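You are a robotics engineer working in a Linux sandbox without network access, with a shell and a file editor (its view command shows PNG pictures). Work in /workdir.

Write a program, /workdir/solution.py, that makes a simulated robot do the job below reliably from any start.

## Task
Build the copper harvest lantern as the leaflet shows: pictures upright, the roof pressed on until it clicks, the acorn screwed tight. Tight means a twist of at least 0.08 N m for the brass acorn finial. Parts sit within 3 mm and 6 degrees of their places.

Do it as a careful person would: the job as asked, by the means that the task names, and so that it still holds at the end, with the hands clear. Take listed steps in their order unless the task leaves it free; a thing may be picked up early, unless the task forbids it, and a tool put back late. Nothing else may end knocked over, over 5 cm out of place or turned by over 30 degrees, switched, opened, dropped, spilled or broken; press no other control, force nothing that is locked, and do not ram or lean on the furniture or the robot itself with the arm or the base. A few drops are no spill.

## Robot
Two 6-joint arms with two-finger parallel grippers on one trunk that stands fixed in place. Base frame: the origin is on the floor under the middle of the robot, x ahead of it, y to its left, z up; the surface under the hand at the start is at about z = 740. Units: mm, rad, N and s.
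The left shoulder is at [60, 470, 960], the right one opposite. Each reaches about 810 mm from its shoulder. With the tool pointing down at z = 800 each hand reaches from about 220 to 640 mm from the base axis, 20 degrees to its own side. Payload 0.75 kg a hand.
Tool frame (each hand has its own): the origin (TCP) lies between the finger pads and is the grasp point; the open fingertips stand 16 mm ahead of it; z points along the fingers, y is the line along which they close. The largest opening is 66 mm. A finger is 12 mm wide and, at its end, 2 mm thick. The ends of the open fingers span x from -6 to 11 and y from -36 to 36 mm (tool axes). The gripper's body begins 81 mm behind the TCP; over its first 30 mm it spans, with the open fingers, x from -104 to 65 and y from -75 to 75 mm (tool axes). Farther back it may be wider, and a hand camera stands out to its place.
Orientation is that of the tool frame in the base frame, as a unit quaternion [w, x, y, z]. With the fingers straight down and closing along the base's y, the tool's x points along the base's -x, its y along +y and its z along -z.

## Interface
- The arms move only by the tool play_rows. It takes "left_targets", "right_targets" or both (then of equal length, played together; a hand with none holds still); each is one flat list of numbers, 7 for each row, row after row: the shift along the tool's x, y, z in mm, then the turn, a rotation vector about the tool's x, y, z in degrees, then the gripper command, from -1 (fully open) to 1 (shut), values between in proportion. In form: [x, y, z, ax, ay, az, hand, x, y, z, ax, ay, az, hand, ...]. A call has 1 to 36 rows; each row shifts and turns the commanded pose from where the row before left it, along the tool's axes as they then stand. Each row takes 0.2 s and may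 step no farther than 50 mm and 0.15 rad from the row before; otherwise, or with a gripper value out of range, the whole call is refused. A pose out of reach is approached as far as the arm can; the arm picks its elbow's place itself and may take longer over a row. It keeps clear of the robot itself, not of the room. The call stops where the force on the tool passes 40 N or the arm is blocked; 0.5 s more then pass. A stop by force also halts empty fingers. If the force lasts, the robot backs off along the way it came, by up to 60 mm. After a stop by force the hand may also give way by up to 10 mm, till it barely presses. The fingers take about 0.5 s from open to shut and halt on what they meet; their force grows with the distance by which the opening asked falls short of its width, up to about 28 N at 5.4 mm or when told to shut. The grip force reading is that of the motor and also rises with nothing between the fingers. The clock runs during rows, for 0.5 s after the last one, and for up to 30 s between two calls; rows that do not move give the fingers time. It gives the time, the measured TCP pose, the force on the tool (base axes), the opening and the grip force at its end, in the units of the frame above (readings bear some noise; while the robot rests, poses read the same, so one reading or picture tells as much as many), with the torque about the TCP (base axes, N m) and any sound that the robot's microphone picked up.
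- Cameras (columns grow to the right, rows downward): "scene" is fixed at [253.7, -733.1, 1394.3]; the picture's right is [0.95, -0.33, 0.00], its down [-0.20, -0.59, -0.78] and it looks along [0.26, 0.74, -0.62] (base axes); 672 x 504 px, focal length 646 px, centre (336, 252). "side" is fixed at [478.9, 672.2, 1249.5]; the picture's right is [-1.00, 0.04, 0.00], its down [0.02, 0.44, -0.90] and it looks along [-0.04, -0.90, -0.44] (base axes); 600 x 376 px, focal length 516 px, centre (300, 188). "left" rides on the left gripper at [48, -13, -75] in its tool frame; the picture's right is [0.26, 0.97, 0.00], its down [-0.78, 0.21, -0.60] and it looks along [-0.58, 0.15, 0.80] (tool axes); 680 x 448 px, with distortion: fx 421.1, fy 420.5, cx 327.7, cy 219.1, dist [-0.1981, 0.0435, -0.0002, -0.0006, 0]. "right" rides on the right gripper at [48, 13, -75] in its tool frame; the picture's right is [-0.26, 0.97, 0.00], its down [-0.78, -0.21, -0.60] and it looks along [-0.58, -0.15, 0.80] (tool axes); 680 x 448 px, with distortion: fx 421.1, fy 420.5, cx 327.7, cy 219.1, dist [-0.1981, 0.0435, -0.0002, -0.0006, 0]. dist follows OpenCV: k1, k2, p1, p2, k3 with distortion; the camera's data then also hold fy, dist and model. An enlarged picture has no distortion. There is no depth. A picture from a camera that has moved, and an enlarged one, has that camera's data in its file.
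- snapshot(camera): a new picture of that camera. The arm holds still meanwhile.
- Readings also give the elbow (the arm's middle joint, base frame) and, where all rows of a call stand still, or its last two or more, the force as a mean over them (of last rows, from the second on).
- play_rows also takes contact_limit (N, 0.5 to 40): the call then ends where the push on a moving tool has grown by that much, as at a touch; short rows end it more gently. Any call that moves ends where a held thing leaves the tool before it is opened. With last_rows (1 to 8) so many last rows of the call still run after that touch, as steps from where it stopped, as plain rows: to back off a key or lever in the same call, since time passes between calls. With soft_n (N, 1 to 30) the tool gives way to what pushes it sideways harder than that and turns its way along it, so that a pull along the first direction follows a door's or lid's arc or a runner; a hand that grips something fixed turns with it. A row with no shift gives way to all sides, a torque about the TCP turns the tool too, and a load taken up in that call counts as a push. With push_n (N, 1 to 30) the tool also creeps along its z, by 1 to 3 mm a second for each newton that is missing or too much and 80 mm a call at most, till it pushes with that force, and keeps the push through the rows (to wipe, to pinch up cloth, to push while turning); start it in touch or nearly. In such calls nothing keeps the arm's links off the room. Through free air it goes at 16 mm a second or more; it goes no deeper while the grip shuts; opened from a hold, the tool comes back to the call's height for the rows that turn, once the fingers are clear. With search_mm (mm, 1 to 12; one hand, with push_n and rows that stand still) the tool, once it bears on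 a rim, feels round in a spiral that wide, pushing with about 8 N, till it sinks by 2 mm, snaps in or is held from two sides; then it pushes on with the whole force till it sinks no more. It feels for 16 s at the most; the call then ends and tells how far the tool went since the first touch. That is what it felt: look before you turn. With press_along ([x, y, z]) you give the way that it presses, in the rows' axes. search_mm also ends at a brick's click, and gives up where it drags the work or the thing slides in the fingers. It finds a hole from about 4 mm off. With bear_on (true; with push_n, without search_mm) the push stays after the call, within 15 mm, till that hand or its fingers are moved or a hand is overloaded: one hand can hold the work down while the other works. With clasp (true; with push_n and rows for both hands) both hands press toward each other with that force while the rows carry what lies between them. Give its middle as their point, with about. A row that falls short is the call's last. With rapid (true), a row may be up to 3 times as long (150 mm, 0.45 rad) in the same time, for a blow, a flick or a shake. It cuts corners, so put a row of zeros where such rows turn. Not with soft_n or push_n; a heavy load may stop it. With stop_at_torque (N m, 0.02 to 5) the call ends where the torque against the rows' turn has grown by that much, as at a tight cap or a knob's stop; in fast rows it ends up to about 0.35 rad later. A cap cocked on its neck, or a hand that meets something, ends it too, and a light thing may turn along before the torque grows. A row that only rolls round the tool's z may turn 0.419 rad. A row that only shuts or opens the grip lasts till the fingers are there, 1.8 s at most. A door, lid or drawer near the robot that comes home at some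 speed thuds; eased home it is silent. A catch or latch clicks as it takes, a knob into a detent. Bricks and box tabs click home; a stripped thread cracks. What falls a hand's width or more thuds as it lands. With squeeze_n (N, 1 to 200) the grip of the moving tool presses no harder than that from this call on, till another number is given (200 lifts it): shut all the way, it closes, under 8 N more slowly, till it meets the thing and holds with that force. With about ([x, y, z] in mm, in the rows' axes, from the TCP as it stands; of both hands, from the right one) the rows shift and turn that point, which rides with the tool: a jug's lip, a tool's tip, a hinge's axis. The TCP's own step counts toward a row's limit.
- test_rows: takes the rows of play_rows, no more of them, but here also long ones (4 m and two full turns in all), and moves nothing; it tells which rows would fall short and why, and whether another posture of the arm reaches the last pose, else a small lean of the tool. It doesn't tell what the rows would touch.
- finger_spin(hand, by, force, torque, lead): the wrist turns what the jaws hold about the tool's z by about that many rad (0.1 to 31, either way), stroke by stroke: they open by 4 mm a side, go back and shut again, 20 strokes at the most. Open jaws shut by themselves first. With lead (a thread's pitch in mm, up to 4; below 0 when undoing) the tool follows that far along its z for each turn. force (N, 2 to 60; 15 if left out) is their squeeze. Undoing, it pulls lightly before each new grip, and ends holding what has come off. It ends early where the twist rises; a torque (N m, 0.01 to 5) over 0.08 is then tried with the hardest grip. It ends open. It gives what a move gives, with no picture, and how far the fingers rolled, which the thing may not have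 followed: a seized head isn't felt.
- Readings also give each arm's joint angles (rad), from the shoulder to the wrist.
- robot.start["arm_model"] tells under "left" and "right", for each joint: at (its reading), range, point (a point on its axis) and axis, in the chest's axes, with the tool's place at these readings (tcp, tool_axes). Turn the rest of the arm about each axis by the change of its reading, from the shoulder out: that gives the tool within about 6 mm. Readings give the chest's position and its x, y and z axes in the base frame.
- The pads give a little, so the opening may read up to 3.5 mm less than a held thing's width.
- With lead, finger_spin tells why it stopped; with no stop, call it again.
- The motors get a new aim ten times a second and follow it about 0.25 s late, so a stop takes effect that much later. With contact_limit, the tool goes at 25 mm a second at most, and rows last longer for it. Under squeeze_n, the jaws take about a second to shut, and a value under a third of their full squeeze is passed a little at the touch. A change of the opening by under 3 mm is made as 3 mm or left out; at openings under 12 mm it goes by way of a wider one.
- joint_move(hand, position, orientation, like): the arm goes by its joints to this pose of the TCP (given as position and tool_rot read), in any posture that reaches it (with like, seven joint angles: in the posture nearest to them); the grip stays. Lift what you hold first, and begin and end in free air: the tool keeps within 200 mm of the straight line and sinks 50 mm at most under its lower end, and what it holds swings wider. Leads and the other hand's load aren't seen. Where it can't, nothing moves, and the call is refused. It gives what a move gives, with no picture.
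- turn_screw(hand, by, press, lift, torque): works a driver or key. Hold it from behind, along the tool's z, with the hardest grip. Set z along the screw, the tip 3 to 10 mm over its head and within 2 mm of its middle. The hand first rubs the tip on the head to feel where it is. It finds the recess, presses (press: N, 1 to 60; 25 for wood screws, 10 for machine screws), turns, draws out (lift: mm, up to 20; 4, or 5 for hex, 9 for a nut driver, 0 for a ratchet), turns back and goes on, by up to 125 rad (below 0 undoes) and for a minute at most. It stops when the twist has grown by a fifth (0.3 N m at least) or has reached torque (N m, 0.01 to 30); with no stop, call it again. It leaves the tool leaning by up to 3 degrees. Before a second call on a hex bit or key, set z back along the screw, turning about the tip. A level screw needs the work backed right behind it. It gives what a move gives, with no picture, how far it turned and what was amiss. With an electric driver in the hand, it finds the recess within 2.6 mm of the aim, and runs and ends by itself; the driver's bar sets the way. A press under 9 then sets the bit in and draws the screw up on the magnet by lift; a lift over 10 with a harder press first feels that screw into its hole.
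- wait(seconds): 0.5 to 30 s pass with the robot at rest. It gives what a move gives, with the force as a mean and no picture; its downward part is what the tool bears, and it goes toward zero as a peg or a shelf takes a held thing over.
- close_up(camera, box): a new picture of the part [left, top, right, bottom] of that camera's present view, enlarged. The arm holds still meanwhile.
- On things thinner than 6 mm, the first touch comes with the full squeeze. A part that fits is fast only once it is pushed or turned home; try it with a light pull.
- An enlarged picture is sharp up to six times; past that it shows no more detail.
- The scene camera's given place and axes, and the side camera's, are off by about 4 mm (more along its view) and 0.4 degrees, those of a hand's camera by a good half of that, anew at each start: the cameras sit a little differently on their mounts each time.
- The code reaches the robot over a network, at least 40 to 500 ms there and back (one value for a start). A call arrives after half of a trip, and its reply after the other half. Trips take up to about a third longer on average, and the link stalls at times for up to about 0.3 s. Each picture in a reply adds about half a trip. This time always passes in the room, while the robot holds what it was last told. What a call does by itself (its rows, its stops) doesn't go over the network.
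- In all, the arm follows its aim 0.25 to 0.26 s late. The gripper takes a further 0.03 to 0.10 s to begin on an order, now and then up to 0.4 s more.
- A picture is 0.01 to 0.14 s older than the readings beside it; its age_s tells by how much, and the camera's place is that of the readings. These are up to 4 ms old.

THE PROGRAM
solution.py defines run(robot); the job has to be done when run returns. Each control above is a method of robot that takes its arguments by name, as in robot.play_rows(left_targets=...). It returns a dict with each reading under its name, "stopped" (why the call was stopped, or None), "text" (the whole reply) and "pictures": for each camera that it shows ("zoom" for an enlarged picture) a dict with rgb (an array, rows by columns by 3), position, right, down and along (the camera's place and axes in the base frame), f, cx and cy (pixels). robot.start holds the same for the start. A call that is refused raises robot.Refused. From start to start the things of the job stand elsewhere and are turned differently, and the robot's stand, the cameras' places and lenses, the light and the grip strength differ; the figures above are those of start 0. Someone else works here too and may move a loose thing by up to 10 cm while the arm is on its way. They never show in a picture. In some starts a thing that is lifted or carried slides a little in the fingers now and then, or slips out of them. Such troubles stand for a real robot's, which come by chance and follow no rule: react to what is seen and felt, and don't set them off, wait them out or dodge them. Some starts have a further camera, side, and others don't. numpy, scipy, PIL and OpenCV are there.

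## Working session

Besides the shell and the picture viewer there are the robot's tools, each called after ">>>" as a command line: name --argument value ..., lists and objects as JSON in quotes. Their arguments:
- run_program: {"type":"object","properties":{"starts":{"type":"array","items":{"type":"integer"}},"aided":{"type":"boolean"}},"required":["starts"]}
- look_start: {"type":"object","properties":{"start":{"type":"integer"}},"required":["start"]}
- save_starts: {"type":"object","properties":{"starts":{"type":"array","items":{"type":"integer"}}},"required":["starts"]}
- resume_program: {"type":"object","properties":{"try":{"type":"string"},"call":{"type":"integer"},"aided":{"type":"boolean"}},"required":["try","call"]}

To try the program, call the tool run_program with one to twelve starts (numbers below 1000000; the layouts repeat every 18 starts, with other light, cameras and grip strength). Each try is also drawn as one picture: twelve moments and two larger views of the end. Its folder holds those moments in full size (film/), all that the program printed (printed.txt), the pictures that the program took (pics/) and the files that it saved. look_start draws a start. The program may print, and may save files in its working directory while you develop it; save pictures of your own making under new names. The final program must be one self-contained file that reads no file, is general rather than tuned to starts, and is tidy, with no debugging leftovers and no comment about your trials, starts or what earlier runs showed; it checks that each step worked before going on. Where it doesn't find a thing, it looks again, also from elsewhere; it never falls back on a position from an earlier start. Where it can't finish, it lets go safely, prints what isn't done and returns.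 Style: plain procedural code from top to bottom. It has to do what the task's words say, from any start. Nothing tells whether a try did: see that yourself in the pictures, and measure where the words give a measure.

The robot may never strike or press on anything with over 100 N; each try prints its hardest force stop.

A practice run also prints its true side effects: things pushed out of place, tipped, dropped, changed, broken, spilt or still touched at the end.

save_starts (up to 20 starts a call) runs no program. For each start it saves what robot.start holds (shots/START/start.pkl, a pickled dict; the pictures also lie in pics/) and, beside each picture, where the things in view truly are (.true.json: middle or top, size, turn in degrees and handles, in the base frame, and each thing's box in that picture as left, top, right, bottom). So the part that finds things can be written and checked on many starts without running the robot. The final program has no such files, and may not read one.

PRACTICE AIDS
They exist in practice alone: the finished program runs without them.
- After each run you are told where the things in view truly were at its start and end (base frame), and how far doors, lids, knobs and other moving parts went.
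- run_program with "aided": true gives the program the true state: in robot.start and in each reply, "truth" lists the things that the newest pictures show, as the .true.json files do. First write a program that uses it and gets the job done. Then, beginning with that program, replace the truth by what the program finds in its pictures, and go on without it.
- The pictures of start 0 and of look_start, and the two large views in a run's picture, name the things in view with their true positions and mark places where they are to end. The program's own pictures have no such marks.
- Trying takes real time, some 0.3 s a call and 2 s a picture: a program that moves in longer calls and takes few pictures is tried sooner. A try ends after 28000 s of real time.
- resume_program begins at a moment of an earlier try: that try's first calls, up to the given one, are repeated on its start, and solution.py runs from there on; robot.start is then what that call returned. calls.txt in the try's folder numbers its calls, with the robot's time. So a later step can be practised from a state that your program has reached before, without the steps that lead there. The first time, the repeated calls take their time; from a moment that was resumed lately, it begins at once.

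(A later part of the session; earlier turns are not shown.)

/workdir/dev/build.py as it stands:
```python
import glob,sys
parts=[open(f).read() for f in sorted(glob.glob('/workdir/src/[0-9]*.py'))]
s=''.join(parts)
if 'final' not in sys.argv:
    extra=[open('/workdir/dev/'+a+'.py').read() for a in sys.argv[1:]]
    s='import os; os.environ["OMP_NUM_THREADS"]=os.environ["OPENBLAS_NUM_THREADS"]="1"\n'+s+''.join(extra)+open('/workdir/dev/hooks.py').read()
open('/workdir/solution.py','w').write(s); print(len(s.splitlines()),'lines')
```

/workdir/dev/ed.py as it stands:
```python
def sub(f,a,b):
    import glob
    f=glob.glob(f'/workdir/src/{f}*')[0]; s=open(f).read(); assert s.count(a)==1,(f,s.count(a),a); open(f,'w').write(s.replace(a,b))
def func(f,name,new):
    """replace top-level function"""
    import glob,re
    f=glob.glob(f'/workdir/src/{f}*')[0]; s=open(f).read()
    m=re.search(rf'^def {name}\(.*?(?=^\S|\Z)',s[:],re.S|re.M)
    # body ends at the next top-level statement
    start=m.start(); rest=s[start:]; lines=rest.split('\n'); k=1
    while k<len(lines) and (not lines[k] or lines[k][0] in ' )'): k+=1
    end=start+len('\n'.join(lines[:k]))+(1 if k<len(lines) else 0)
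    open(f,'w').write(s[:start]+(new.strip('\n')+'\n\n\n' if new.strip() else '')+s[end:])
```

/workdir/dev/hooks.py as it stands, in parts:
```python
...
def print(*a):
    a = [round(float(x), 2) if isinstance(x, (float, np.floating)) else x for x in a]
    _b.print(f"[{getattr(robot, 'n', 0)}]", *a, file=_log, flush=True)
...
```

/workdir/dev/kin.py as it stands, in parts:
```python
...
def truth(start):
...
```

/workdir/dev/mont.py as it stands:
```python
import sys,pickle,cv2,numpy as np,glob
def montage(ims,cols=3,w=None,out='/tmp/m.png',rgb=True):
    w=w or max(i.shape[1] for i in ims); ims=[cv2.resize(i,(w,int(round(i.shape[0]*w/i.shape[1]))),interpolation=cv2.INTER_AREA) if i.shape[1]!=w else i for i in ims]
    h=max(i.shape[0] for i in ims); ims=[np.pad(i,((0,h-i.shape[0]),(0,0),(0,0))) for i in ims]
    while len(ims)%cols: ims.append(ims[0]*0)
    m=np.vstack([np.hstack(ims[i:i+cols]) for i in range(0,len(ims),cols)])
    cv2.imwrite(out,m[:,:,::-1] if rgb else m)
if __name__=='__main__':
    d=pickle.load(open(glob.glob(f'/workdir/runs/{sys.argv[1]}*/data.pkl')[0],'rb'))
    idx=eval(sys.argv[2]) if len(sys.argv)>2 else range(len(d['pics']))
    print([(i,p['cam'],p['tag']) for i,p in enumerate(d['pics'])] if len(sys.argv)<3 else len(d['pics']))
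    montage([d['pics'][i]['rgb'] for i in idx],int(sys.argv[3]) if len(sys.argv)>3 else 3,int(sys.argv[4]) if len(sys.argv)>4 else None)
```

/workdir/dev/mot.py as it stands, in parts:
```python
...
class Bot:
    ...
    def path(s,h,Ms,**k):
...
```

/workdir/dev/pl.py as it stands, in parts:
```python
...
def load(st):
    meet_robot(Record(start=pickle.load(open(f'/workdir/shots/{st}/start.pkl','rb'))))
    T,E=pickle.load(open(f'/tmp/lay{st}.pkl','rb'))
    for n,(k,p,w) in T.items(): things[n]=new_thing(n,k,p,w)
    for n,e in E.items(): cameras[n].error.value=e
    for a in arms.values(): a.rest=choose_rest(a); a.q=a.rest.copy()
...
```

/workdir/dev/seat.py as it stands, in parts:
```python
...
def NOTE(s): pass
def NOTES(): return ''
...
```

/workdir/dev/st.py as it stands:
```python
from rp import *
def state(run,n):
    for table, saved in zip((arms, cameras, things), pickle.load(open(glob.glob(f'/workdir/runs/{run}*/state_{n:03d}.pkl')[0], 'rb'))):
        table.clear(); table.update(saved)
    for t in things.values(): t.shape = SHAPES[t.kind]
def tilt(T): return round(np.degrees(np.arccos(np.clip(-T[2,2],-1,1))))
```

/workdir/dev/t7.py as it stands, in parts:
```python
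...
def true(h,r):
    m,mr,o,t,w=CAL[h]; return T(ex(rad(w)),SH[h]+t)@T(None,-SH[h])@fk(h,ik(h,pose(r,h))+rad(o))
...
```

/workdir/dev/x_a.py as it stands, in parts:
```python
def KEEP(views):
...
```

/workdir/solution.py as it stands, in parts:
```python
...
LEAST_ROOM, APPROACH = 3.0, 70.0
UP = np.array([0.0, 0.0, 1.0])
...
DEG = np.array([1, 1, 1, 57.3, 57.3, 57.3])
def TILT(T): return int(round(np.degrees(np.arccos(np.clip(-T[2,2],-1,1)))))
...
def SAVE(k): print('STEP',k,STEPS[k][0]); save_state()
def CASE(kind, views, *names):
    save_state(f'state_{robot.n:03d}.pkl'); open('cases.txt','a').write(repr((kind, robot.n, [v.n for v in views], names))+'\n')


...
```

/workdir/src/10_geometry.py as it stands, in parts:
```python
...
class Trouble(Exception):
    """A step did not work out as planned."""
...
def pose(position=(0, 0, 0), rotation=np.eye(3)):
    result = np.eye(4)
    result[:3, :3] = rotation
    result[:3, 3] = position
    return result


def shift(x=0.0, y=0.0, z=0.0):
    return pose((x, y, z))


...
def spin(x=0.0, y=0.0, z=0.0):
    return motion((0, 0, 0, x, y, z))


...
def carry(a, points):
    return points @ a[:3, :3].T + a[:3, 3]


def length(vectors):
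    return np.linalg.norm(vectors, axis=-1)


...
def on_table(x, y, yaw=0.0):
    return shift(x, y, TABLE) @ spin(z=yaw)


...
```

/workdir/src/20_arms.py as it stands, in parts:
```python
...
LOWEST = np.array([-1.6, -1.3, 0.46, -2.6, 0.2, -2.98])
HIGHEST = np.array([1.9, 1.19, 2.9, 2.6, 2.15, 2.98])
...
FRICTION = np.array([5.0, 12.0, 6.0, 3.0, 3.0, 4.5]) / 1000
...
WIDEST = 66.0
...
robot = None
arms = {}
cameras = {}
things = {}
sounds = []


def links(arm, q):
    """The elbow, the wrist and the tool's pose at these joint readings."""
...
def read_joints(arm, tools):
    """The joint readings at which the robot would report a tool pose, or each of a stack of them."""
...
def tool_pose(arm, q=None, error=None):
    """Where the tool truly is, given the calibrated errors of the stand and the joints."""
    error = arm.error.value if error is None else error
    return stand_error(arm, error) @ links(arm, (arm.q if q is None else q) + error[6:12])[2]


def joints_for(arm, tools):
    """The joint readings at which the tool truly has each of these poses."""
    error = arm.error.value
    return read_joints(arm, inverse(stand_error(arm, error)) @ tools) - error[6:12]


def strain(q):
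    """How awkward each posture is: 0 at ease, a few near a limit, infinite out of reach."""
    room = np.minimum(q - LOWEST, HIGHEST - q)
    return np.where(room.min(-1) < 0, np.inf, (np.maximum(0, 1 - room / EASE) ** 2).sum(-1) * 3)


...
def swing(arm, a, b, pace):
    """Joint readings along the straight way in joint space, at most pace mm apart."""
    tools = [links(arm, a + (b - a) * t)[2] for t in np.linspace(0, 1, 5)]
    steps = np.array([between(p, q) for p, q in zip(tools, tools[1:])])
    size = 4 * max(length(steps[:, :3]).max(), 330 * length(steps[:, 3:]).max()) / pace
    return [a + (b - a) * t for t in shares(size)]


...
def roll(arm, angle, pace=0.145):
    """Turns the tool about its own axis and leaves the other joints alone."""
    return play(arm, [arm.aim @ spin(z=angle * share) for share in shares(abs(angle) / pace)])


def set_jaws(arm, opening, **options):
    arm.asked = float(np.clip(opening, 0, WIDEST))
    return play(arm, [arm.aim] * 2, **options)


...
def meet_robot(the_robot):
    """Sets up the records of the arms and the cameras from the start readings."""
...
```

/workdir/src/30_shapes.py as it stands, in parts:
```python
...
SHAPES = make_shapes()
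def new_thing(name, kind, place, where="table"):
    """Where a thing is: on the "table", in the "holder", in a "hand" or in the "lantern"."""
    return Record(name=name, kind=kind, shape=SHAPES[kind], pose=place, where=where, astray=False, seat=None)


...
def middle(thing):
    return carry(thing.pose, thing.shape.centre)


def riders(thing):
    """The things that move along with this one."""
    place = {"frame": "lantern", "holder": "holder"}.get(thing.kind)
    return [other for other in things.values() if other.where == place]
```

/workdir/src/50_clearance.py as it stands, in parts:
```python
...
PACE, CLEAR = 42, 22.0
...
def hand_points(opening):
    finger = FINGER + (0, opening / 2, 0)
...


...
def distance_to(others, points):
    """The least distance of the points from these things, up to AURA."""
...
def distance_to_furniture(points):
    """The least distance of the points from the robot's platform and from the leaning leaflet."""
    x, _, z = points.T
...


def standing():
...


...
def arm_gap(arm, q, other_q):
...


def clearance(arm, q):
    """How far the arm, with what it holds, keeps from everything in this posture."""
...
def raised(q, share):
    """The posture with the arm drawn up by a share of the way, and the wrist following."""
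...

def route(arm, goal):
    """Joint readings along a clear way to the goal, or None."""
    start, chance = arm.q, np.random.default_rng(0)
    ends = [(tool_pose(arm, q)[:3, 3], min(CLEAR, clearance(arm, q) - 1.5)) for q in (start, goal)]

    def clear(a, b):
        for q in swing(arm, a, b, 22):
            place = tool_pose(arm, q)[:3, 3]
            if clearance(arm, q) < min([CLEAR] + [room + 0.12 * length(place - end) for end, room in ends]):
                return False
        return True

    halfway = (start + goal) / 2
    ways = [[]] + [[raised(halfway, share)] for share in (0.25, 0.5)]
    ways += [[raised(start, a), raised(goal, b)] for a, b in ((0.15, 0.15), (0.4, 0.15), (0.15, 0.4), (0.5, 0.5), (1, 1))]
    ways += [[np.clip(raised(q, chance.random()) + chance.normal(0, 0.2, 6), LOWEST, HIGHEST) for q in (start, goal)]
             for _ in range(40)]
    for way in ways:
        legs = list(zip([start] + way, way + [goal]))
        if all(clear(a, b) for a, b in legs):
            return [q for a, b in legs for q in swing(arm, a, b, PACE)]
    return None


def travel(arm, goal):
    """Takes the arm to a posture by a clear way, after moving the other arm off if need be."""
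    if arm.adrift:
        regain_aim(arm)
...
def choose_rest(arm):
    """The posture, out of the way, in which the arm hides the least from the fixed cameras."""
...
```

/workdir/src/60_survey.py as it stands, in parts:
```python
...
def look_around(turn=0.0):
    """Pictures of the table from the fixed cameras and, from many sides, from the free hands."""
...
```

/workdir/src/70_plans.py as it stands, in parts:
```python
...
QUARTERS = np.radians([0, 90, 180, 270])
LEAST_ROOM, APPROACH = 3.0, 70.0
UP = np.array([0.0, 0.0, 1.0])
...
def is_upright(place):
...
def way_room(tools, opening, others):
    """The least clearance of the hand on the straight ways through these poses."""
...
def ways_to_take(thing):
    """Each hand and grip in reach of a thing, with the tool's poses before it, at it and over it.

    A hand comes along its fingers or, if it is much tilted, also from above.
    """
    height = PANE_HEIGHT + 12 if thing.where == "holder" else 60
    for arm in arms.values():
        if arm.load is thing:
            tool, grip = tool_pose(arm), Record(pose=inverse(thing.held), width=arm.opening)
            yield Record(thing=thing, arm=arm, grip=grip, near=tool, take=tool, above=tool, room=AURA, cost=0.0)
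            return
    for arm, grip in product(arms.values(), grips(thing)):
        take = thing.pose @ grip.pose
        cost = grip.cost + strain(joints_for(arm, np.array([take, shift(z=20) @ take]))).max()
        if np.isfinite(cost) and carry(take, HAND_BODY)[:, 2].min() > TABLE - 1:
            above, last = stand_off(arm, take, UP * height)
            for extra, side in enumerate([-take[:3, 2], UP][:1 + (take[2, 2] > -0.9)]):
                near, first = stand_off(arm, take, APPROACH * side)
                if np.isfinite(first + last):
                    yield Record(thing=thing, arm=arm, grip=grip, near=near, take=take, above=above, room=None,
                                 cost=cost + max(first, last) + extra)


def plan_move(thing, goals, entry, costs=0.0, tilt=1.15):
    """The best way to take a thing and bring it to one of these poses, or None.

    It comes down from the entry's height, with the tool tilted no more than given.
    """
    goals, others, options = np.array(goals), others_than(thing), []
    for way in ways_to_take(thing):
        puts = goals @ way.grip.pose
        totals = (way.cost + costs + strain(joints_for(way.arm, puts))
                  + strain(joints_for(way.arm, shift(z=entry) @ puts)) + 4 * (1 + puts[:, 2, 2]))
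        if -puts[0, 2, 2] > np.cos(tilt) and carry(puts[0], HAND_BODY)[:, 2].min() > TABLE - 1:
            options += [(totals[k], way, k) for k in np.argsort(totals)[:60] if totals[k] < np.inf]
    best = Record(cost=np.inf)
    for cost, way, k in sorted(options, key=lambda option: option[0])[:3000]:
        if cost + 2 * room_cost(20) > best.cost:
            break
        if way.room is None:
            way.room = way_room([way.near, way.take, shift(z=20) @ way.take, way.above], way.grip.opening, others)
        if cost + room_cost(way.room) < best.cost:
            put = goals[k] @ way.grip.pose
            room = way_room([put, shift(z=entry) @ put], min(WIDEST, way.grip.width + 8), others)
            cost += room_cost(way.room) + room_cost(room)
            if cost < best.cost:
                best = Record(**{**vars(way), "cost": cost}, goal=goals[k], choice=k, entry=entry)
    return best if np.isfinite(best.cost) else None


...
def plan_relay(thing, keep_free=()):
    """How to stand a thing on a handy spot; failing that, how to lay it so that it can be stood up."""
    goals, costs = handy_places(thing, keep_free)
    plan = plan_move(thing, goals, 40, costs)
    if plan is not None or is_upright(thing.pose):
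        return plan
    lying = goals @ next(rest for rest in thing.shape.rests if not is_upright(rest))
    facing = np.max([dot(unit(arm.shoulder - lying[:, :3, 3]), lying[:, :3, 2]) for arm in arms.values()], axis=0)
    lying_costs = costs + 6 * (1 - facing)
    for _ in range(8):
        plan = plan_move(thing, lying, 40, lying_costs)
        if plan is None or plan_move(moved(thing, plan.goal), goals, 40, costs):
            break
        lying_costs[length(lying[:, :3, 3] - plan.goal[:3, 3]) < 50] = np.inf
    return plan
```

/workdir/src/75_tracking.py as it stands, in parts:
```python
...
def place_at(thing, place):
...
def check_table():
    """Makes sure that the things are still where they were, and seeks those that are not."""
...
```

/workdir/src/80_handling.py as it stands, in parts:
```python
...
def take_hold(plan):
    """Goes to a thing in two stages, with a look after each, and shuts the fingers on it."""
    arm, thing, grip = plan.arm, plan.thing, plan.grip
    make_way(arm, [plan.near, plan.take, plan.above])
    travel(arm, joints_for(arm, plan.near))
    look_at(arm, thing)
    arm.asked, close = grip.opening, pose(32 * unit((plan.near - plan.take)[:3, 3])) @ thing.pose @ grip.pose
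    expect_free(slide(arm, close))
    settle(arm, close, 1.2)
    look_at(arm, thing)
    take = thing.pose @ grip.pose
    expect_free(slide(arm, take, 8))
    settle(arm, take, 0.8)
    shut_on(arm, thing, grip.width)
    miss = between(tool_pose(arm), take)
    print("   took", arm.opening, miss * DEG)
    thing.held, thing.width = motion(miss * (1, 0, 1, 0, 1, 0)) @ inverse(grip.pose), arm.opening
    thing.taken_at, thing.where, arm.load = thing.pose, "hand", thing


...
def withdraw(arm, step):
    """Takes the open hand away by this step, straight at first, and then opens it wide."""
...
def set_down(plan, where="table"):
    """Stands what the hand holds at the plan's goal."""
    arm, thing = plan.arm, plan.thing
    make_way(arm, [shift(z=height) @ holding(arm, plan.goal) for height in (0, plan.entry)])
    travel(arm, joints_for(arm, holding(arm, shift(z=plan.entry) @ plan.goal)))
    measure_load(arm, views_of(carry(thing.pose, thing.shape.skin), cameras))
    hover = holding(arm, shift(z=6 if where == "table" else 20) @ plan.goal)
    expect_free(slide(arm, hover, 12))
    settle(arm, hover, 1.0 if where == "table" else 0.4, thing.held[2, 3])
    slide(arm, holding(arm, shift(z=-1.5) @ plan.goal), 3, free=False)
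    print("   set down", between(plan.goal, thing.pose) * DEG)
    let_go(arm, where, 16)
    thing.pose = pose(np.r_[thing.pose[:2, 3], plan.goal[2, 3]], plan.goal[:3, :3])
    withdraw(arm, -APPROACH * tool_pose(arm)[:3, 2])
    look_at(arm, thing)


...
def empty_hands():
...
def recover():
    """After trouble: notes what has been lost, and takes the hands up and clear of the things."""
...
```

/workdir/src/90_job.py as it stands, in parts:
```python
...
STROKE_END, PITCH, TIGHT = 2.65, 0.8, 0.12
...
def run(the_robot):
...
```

```bash
cd /workdir && cat > dev/sym.py <<'E'
"""symbolic run of the job: python3 dev/sym.py first last [v]  (seed<18: undisturbed)"""
import sys; sys.path.insert(0,'/workdir/dev')
import rp; from st import *
G=rp.__dict__; out=[]; S=Record(low=[],n=0)
def P(*a): out.append(' '.join(str(round(float(x),2) if isinstance(x,(float,np.floating)) else x) for x in a))
nop=lambda *a,**k:None
G.update(DEG=np.ones(6),CASE=nop,KEEP=nop,NOTE=nop,NOTES=lambda:'',SAVE=nop,TILT=tilt,print=P)
class Refused(Exception): pass
def audit(arm,q):
    tool=tool_pose(arm,q); pts=carry(tool,hand_points(arm.opening)); who=sys._getframe(2)
    names=[]
    while who and len(names)<4:
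        if who.f_code.co_name not in('play','follow','slide','expect_free','f_play','settle'): names.append(who.f_code.co_name)
        who=who.f_back
    for t in things.values():
        if t is arm.load or t is S.target or t.astray or (names[0] in('stroke','roll','set_jaws','screw_acorn_tight','ease_off') and t.kind=='acorn'): continue
        if 'drag' in names and (t is S.base or t in riders(S.base)): continue
        if 'press_roof' in names and t.kind=='roof': continue
        d=distance_to([t],pts)
        if d<1: S.low.append(f"{'<'.join(names[:3])}:{t.name}")
    if distance_to_furniture(pts)<0: S.low.append(f"{'<'.join(names[:3])}:furniture")
    if arm_gap(arm,q,arm.other.q)<-5: S.low.append(f"{'<'.join(names[:3])}:arm")
def f_play(arm,aims,**o):
    S.n+=1
    for aim in aims[::2]+[aims[-1]]:
        q=read_joints(arm,aim)
        if np.abs(q-arm.q).max()>1e-4: audit(arm,q)
        arm.q=q
    arm.aim=aims[-1]
    if arm.load is None: arm.opening=arm.asked
    else: arm.load.pose=tool_pose(arm)@arm.load.held
    if 'push_n' in o: sounds.append('snap')
    return {'stopped':None}
def f_shut(arm,thing,width): arm.asked=0; arm.opening=width
def free_at(t,place,gap):
    pts=carry(place,t.shape.skin); rs=riders(t)
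    return distance_to([o for o in standing() if o is not t and o not in rs],pts)>gap and pts[:,0].min()>190 and pts[:,0].max()<720 and -430<place[1,3]<520
def displace(t,reach,gap,topple):
    for _ in range(200):
        a=S.r.uniform(0,6.3); d=reach*S.r.uniform(.3,1); c=middle(t)[:2]+d*np.array([np.cos(a),np.sin(a)])
        if topple and t.kind in('candle','acorn'): place=on_table(*c,S.r.uniform(0,6.3))@[r for r in t.shape.rests if not is_upright(r)][0]
        else: place=shift(d*np.cos(a),d*np.sin(a))@t.pose
        if free_at(t,place,gap): place_at(t,place); P('DISTURB',t.name,place[:3,3].round(),place[:3,2]); return True
def f_look(arm,thing):
    S.target=thing
    if sys._getframe(1).f_code.co_name=='take_hold' and thing.where=='table' and S.moves and S.r.random()<.15:
        S.moves-=1; old=thing.pose
        if displace(thing,100,20,False): thing.astray=True; raise Trouble('(moved)')
_pick=pick_up
def f_pick(plan):
    fresh=plan.thing.where!='hand'; _pick(plan); t=plan.thing
    if fresh and S.slips and t.kind in('candle','acorn','ring','roof') and S.r.random()<.3:
        S.slips-=1; t.pose=t.taken_at; displace(t,70 if t.kind in('candle','acorn') else 15,3,True); t.taken_at=t.pose; plan.arm.opening=0; raise Trouble('(slipped)')
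def f_check():
    if any(t.astray for t in things.values()): look_around()
    for t in things.values(): t.astray=False
_drag=drag
def f_drag(plan,base): S.base=base; _drag(plan,base)
def f_stroke(arm,acorn):
    roll(arm,STROKE_END-arm.side*arm.q[5]); acorn.twists+=[0]; return len(acorn.twists)>1
def f_regain(arm): arm.adrift=False
G.update(play=f_play,shut_on=f_shut,look_at=f_look,pick_up=f_pick,check_table=f_check,drag=f_drag,stroke=f_stroke,regain_aim=f_regain,pause=nop,sag=lambda a,q:0*q,
  measure_load=nop,views_of=lambda *a:[],refit=nop,locate=nop,sits_at=lambda *a:True,snapshot=nop,find_again=nop,best_views=lambda *a:[],extra_twist=lambda *a:0)
def setup(st):
    meet_robot(Record(start=pickle.load(open(f'/workdir/shots/{st}/start.pkl','rb')),Refused=Refused)); k={'wide':0,'narrow':0}
    for x in truth(st):
        n=x['name']; c=x['centre']; yaw=np.radians(x['yaw']); kind=next(w for w in('holder','frame','candle','ring','wide','narrow','roof','acorn') if w in n)
        if kind in k: name=f"{('first','second')[k[kind]]} {kind} pane"; k[kind]+=1; things[name]=new_thing(name,kind,shift(c[0],c[1],748)@spin(z=yaw),'holder')
        else: things[kind]=new_thing(kind,kind,on_table(c[0],c[1],yaw+(np.pi/2 if kind=='acorn' else 0))@SHAPES[kind].rests[0])
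    things['holder'].home=things['holder'].pose
    for a in arms.values(): a.rest=choose_rest(a); a.q=a.rest.copy(); a.friction=0*a.friction; a.aim=links(a,a.q)[2]; a.adrift=False
G['FRICTION']=0*FRICTION
def one(seed):
    out.clear(); S.low=[]; S.n=0; S.target=S.base=None; S.r=np.random.default_rng(seed); S.moves=S.slips=int(seed>=18); t0=time.time()
    G['survey']=lambda:setup(seed%18); G['meet_robot']=nop
    G['robot']=Record(Refused=Refused)
    try: run(None)
    except Exception as e:
        import traceback; out.append('CRASH '+traceback.format_exc()[-600:])
    h=things['holder']; off=length((h.pose-h.home)[:2,3])
    bad=[l for l in out if l.startswith(('Trouble','CRASH')) and '(' not in l[:10]]
    print(seed,seed%18,'ok  ' if out[-1].endswith('built.') else 'FAIL',f'{time.time()-t0:.0f}s',things['frame'].pose[:2,3].round(),'aside',sum(l.startswith('aside') for l in out),f'holder off {off:.0f}' if off>20 else '',*dict.fromkeys(bad),*dict.fromkeys(S.low),flush=True)
    if 'v' in sys.argv: print('\n'.join(l[:170] for l in out if not l.startswith(' ')))
if __name__=='__main__':
    for seed in (range(int(sys.argv[1]),int(sys.argv[2])+1) if sys.argv[1].isdigit() else eval(sys.argv[1])): one(seed)
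E
python3 - <<'E'
import json,glob
for s in (0,2,3,6):
    for x in json.load(open(f'/workdir/shots/{s}/pics/000_scene.true.json'))['things']:
        if 'acorn' in x['name']: print(x)
E
cd /workdir; grep -h "acorn" /dev/null; python3 - <<'E'
import sys; sys.path.insert(0,'/workdir/dev')
from st import *
for s in (0,2,3,6,8,9):
    f=sorted(glob.glob(f'/workdir/runs/028_start{s}/state_*'))[0]; state(f'028_start{s}/',int(f[-7:-4])); a=things['acorn']
    print(s,[x['yaw'] for x in truth(s) if 'acorn' in x['name']],np.degrees(np.arctan2(a.pose[1,2],a.pose[0,2])).round())
E
```

```text
{'name': 'brass acorn finial', 'centre': [638.0, -207.0, 752.0], 'size': [27.0, 27.0, 36.0], 'yaw': 47.0, 'tilt': 97, 'foot_top_z': [734.0, 770.0], 'box': [466, 327, 491, 351]}
{'name': 'brass acorn finial', 'centre': [574.0, -119.0, 752.0], 'size': [27.0, 27.0, 36.0], 'yaw': 55.0, 'tilt': 97, 'foot_top_z': [734.0, 770.0], 'box': [453, 351, 474, 371]}
{'name': 'brass acorn finial', 'centre': [464.0, -45.0, 752.0], 'size': [27.0, 27.0, 36.0], 'yaw': -86.0, 'tilt': 97, 'foot_top_z': [734.0, 770.0], 'box': [350, 195, 363, 210]}
{'name': 'brass acorn finial', 'centre': [430.0, -75.0, 752.0], 'size': [27.0, 27.0, 36.0], 'yaw': -124.0, 'tilt': 97, 'foot_top_z': [737.0, 768.0], 'box': [374, 265, 395, 284]}Traceback (most recent call last):
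  File "<stdin>", line 4, in <module>
  File "/workdir/dev/st.py", line 3, in state
    for table, saved in zip((arms, cameras, things), pickle.load(open(glob.glob(f'/workdir/runs/{run}*/state_{n:03d}.pkl')[0], 'rb'))):
                                                                      ~~~~~~~~~~~~~~~~~~~~~~~~~~~~~~~~~~~~~~~~~~~~~~~~~~~~^^^
IndexError: list index out of range
```

```bash
cd /workdir; sed -i "s#glob.glob(f'/workdir/runs/{run}\*/state_{n:03d}.pkl')\[0\]#run_dir(run)+f'/state_{n:03d}.pkl'#" dev/st.py; python3 - <<'E'
import sys; sys.path.insert(0,'/workdir/dev')
from st import *
for s in (0,2,3,6,8,9):
    f=sorted(glob.glob(f'/workdir/runs/028_start{s}/state_*'))[0]; state(f'028_start{s}',int(f[-7:-4])); a=things['acorn']
    print(s,[(x['yaw'],x['centre']) for x in truth(s) if 'acorn' in x['name']],np.degrees(np.arctan2(a.pose[1,2],a.pose[0,2])).round(),middle(a))
E
```

```text
0 [(47.0, [638.0, -207.0, 752.0])] 107.0 [ 632.07 -203.12  752.03]
2 [(55.0, [574.0, -119.0, 752.0])] 114.0 [ 576.6  -119.56  752.13]
3 [(-86.0, [464.0, -45.0, 752.0])] -145.0 [467.56 -44.04 752.47]
6 [(-124.0, [430.0, -75.0, 752.0])] -125.0 [433.25 -76.15 752.52]
8 [(92.0, [371.0, 248.0, 752.0])] 33.0 [367.17 248.82 752.29]
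9 [(-154.0, [540.0, -179.0, 752.0])] -156.0 [ 540.09 -178.07  752.43]
```

```bash
cd /workdir; ls /tmp/lay*.pkl | wc -l; mkdir -p dev/lay; cp /tmp/lay*.pkl dev/lay/; python3 - <<'E'
import re
s=open('/workdir/dev/sym.py').read()
a=s.index("    for x in truth(st):"); b=s.index("    things['holder'].home=")
s=s[:a]+"""    T,E=pickle.load(open(f'/workdir/dev/lay/lay{st}.pkl','rb'))
    for n,(k,p,w) in T.items(): things[n]=new_thing(n,k,p,w)
    for n,e in E.items(): cameras[n].error.value=e
"""+s[b:]
s=s.replace("    meet_robot(Record(start","    _meet(Record(start").replace("def setup(st):","_meet=meet_robot\ndef setup(st):")
open('/workdir/dev/sym.py','w').write(s)
E
(python3 dev/sym.py 0 8 > /tmp/s1.txt 2>&1 &) ; timeout 560 python3 dev/sym.py 9 17 > /tmp/s2.txt 2>&1; cat /tmp/s1.txt /tmp/s2.txt | cut -c1-400
```

```text
18
0 0 ok   24s [290. -30.] aside 2 
1 1 ok   22s [300. -20.] aside 2 
2 2 ok   30s [280. -40.] aside 3 
3 3 ok   18s [280. -30.] aside 1 
4 4 ok   24s [280. -30.] aside 3  withdraw<set_down<move_aside:frame withdraw<set_down<move_aside:roof
5 5 ok   41s [290. -20.] aside 3  withdraw<set_down<move_aside:roof withdraw<set_down<move_aside:second narrow pane withdraw<set_down<move_aside:frame
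6 6 ok   26s [280. -30.] aside 3 
7 7 ok   22s [280. -10.] aside 2 
8 8 ok   21s [290. -20.] aside 3 
9 9 ok   39s [280. -90.] aside 4  take_hold<pick_up<f_pick:first narrow pane lower_to<set_in<set_pane_in:frame
10 10 ok   39s [280. -30.] aside 3 
11 11 ok   39s [280. -30.] aside 3 
12 12 ok   18s [290. 200.] aside 1 
13 13 ok   25s [280. -30.] aside 2 
14 14 ok   20s [290. -30.] aside 1 
15 15 ok   22s [280. -30.] aside 1 
16 16 ok   38s [370. -90.] aside 3  take_hold<pick_up<f_pick:second narrow pane withdraw<set_down<move_aside:frame withdraw<set_down<move_aside:roof withdraw<set_down<move_aside:second narrow pane
17 17 ok   24s [290. -30.] aside 2 
```

```bash
cd /workdir && cat > /tmp/e.py <<'E'
import sys; sys.path.insert(0,'/workdir/dev')
from ed import *
sub('80','''    withdraw(arm, -APPROACH * tool_pose(arm)[:3, 2])
''','''    withdraw(arm, plan.entry * UP)
''')
sub('80','''    arm.asked, close = grip.opening, pose(32''','''    set_jaws(arm, grip.opening)
    close = pose(32''')
sub('70','room = way_room([put, shift(z=entry) @ put], min(WIDEST, way.grip.width + 8), others)','room = way_room([put, shift(z=entry) @ put], min(WIDEST, way.grip.width + 10), others)')
sub('70','''    plan = plan_move(thing, goals, 40, costs)
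''','''    plan = plan_move(thing, goals, HOP, costs)
''')
sub('70','plan_move(thing, lying, 40, lying_costs)','plan_move(thing, lying, HOP, lying_costs)')
sub('70','goals, 40, costs):','goals, HOP, costs):')
sub('70','LEAST_ROOM, APPROACH = 3.0, 70.0','LEAST_ROOM, APPROACH, HOP = 3.0, 70.0, 55.0')
E
python3 /tmp/e.py; python3 dev/build.py keep; (python3 dev/sym.py 18 35 > /tmp/s1.txt 2>&1 &) ; timeout 575 python3 dev/sym.py 36 53 > /tmp/s2.txt 2>&1; cat /tmp/s1.txt /tmp/s2.txt | cut -c1-400
```

```text
2241 lines
18 0 ok   34s [290. -30.] aside 3 
19 1 ok   27s [300. -20.] aside 2 
20 2 ok   48s [280. -40.] aside 5 
21 3 ok   21s [280. -30.] aside 1 
22 4 ok   33s [290. -40.] aside 5 
23 5 ok   40s [290. -20.] aside 5 
24 6 ok   29s [280. -30.] aside 4 
25 7 ok   23s [280. -10.] aside 2 
26 8 ok   20s [290. -20.] aside 4 
27 9 ok   44s [280. -90.] aside 7  lower_to<set_in<set_pane_in:frame
28 10 ok   47s [280. -30.] aside 4 
29 11 ok   42s [280. -30.] aside 3 
30 12 ok   24s [290. 200.] aside 2 
31 13 ok   29s [280. -30.] aside 4 
32 14 ok   17s [290. -30.] aside 1 
33 15 ok   30s [280. -30.] aside 1 
34 16 FAIL 21s [390. -90.] aside 7  Trouble: the right arm finds no clear way.
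35 17 ok   39s [290. -30.] aside 4 
36 0 ok   40s [290. -30.] aside 4 
37 1 ok   34s [300. -20.] aside 3 
38 2 ok   36s [280. -40.] aside 3 
39 3 ok   25s [280. -30.] aside 1 
40 4 ok   39s [290. -50.] aside 3 
41 5 ok   37s [290. -20.] aside 4 
42 6 ok   30s [280. -30.] aside 3 
43 7 ok   28s [280. -10.] aside 2 
44 8 FAIL 7s [290. -20.] aside 3  Trouble: no hand can move the candle.
45 9 ok   41s [280. -90.] aside 5  lower_to<set_in<set_pane_in:frame
46 10 ok   45s [280. -30.] aside 4 
47 11 ok   42s [280. -30.] aside 4 
48 12 ok   17s [290. 200.] aside 1 
49 13 ok   31s [280. -30.] aside 2 
50 14 ok   27s [290. -30.] aside 2 
51 15 ok   23s [280. -30.] aside 2 
52 16 ok   41s [ 370. -100.] aside 3 
53 17 ok   31s [290. -30.] aside 3 
```

```bash
cd /workdir && (python3 dev/sym.py [34] v > /tmp/s1.txt 2>&1 &); python3 dev/sym.py [44] v; sleep 15; cat /tmp/s1.txt; python3 - <<'E'
import pickle,numpy as np
T,E=pickle.load(open('/workdir/dev/lay/lay16.pkl','rb'))
for n,(k,p,w) in T.items(): print(n,p[:3,3].round(),np.degrees(np.arctan2(p[1,0],p[0,0])).round())
E
```

```text
44 8 FAIL 8s [290. -20.] aside 3  Trouble: no hand can move the candle.
frame right [-0.  0.  0.] inf 9.06 [array([560., 140.]), array([290., -20.])] ['roof']
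aside roof left 0 0 [410. 430. 740.] 8.16
DISTURB roof [374. 110. 740.] [ 0. -0.  1.]
Trouble: (moved).
frame right [-0.  0.  0.] inf 9.06 [array([560., 140.]), array([290., -20.])] ['roof']
aside roof left 0 0 [410. 430. 740.] 7.93
frame right [-0.  0.  0.] inf 4.73 [array([560., 140.]), array([290., -20.])] []
drag frame left [[-78.0, -197.0, 0.0], [-348.0, -357.0, 0.0]] 0.92
frame right [-0.  0.  0.] 0.93 0.93 [array([290., -20.]), array([290., -20.])] []
aside candle right 44 44 [ 590. -320.  740.] 10.07
DISTURB candle [673. -84. 760.] [-0.53  0.85  0.  ]
Trouble: (slipped).
Trouble: no hand can move the candle.
Trouble: no hand can move the candle.
Trouble: no hand can move the candle.
Trouble: no hand can move the candle.
Giving up: no hand can move the candle.
Not done: set the candle in its socket; lay the berry ring over the candle; bring the panes in reach; slide the first pumpkin pane in; slide the second pumpkin pane in; s
34 16 FAIL 23s [390. -90.] aside 7  Trouble: the right arm finds no clear way.
frame right [-0.  0. -0.] inf 13.42 [array([480.,  60.]), array([ 360., -110.])] ['acorn']
aside acorn right 10 10 [ 384.4  -336.42  754.3 ] 11.93
DISTURB acorn [ 343. -156.  755.] [-0.43 -0.89 -0.12]
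Trouble: (moved).
frame right [-0.  0. -0.] inf 11.81 [array([440.,  20.]), array([390., -90.])] []
drag frame left [[-81.0, -41.0, 0.0], [-131.0, -151.0, 0.0]] 0.84
frame right [-0.  0. -0.] 10.1 9.2 [array([390., -90.]), array([380., -90.])] []
candle right 0 1.7
ring right 0 5.95
first wide pane right 20 6.56
second wide pane right 10 2.69
second narrow pane right 10 3.25
first narrow pane right 10 2.56
roof left 40 2.77
press right []
aside acorn right 40 57 [ 470. -320.  740.] 10.85
Trouble: the right arm finds no clear way.
aside acorn right 40 57 [ 470. -320.  740.] 5.54
Trouble: the right arm finds no clear way.
aside acorn right 40 57 [ 470. -320.  740.] 5.54
Trouble: the right arm finds no clear way.
aside acorn right 40 57 [ 470. -320.  740.] 5.54
Trouble: the right arm finds no clear way.
aside acorn right 40 57 [ 470. -320.  740.] 5.54
Trouble: the right arm finds no clear way.
Giving up: the right arm finds no clear way.
aside acorn right 40 57 [ 470. -320.  740.] 5.54
Trouble: the right arm finds no clear way.
Not done: screw the acorn on tight.
frame [521.  61. 740.] 67.0
roof [352. 206. 740.] 19.0
holder [ 549. -160.  740.] -99.0
first wide pane [ 605. -169.  748.] -99.0
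second wide pane [ 530. -157.  748.] -99.0
first narrow pane [ 492. -151.  748.] -99.0
second narrow pane [ 568. -163.  748.] -99.0
candle [282. -69. 740.] -2.0
ring [287.   7. 740.] -2.0
acorn [ 310. -123.  755.] 64.0
```

```bash
cd /workdir && cat > /tmp/a.py <<'E'
import sys; sys.path.insert(0,'/workdir/dev')
import sym; from sym import *
_t=G['travel']
def tr(arm,goal):
    try: _t(arm,goal)
    except Trouble:
        print(arm.q,goal,arm.other.q,clearance(arm,arm.q),clearance(arm,goal),tool_pose(arm)[:3,3],tool_pose(arm,goal)[:3,3])
        for q in swing(arm,arm.q,raised(arm.q,.3),22): print('   ',round(float(clearance(arm,q)),1),tool_pose(arm,q)[:3,3],{t.name:round(float(distance_to([t],carry(tool_pose(arm,q),hand_points(26)))),1) for t in things.values() if t.kind in('roof','frame','holder')})
        raise SystemExit
G['travel']=tr
one(34)
E
python3 /tmp/a.py
```

```text
[0.7  0.29 2.34 1.98 0.34 0.7 ] [-0.01  0.76  1.61  0.92  1.38 -2.44] [-1.   -0.3   1.75 -0.    1.7   0.  ] 24.0 40.0 [ 335.07 -171.67  816.01] [ 470.88 -323.27  812.2 ]
    12.0 [ 339.8  -160.01  831.61] {'frame': 12.0, 'roof': 22.4, 'holder': 40.0}
    0.0 [ 343.96 -148.92  847.9 ] {'frame': 0.0, 'roof': 4.5, 'holder': 40.0}
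    -6.2 [ 347.53 -138.43  864.83] {'frame': -4.0, 'roof': -5.2, 'holder': 40.0}
    -10.0 [ 350.47 -128.57  882.35] {'frame': 3.5, 'roof': -8.8, 'holder': 40.0}
    -0.8 [ 352.77 -119.36  900.42] {'frame': 22.8, 'roof': 0.0, 'holder': 40.0}
    -2.0 [ 354.4  -110.84  918.96] {'frame': 40.0, 'roof': 0.0, 'holder': 40.0}
    8.9 [ 355.36 -103.01  937.94] {'frame': 40.0, 'roof': 10.0, 'holder': 40.0}
    25.1 [355.62 -95.92 957.27] {'frame': 40.0, 'roof': 25.1, 'holder': 40.0}
    40.0 [355.18 -89.56 976.92] {'frame': 40.0, 'roof': 40.0, 'holder': 40.0}
    40.0 [354.52 -85.83 989.82] {'frame': 40.0, 'roof': 40.0, 'holder': 40.0}
    40.0 [354.03 -83.95 996.81] {'frame': 40.0, 'roof': 40.0, 'holder': 40.0}
```

```bash
cd /workdir && cat > /tmp/e.py <<'E'
import sys; sys.path.insert(0,'/workdir/dev')
from ed import *
func('50','route','''
def route(arm, goal):
    """Joint readings along a clear way to the goal, or None."""
    start, halfway = arm.q, (arm.q + goal) / 2
    ends = [(tool_pose(arm, q)[:3, 3], min(CLEAR, clearance(arm, q) - 1.5)) for q in (start, goal)]

    def clear(a, b):
        for q in swing(arm, a, b, 22):
            place = tool_pose(arm, q)[:3, 3]
            if clearance(arm, q) < min([CLEAR] + [room + 0.12 * length(place - end) for end, room in ends]):
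                return False
        return True

    def lifted(q, step):
        return np.clip(joints_for(arm, pose(step) @ tool_pose(arm, q)), LOWEST, HIGHEST)

    ways = [[]] + [[raised(halfway, share)] for share in (0.25, 0.5)]
    ways += [[raised(start, a), raised(goal, b)] for a, b in ((0.15, 0.15), (0.4, 0.15), (0.15, 0.4), (0.5, 0.5), (1, 1))]
    for _ in range(60):
        leave, arrive = (lifted(q, chance.normal((0, 0, 90), 35)) for q in (start, goal))
        ways.append([leave, *(raised(q + chance.normal(0, 0.15, 6), chance.random()) for q in (leave, arrive)), arrive])
    for way in ways:
        legs = list(zip([start] + way, way + [goal]))
        if all(clear(a, b) for a, b in legs):
            return [q for a, b in legs for q in swing(arm, a, b, PACE)]
    return None
''')
sub('20','''sounds = []
''','''sounds = []
setbacks = []
chance = np.random.default_rng(0)
''')
sub('70','''    A hand comes along its fingers or, if it is much tilted, also from above.
''','''    A hand comes along its fingers or, if it is much tilted, also from above. After repeated
    setbacks chance has a share in the costs, so that other ways get tried.
''')
sub('70','''        cost = grip.cost + strain(joints_for(arm, np.array([take, shift(z=20) @ take]))).max()
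''','''        cost = grip.cost + strain(joints_for(arm, np.array([take, shift(z=20) @ take]))).max()
        cost += 4 * len(setbacks[1:]) * chance.random()
''')
func('90','attempt','''
def attempt(step, tries=6):
    """Does a step; after trouble, gets clear, looks again and tries anew."""
    setbacks.clear()
    while True:
        try:
            check_table()
            empty_hands()
            return step()
        except (Trouble, robot.Refused) as trouble:
            print(f"Trouble: {trouble}.")
            setbacks.append(trouble)
            recover()
            if len(setbacks) == tries:
                raise
''')
E
python3 /tmp/e.py; python3 dev/build.py keep; python3 dev/sym.py [34]
```

```text
2250 lines
34 16 ok   29s [390. -90.] aside 2 
```

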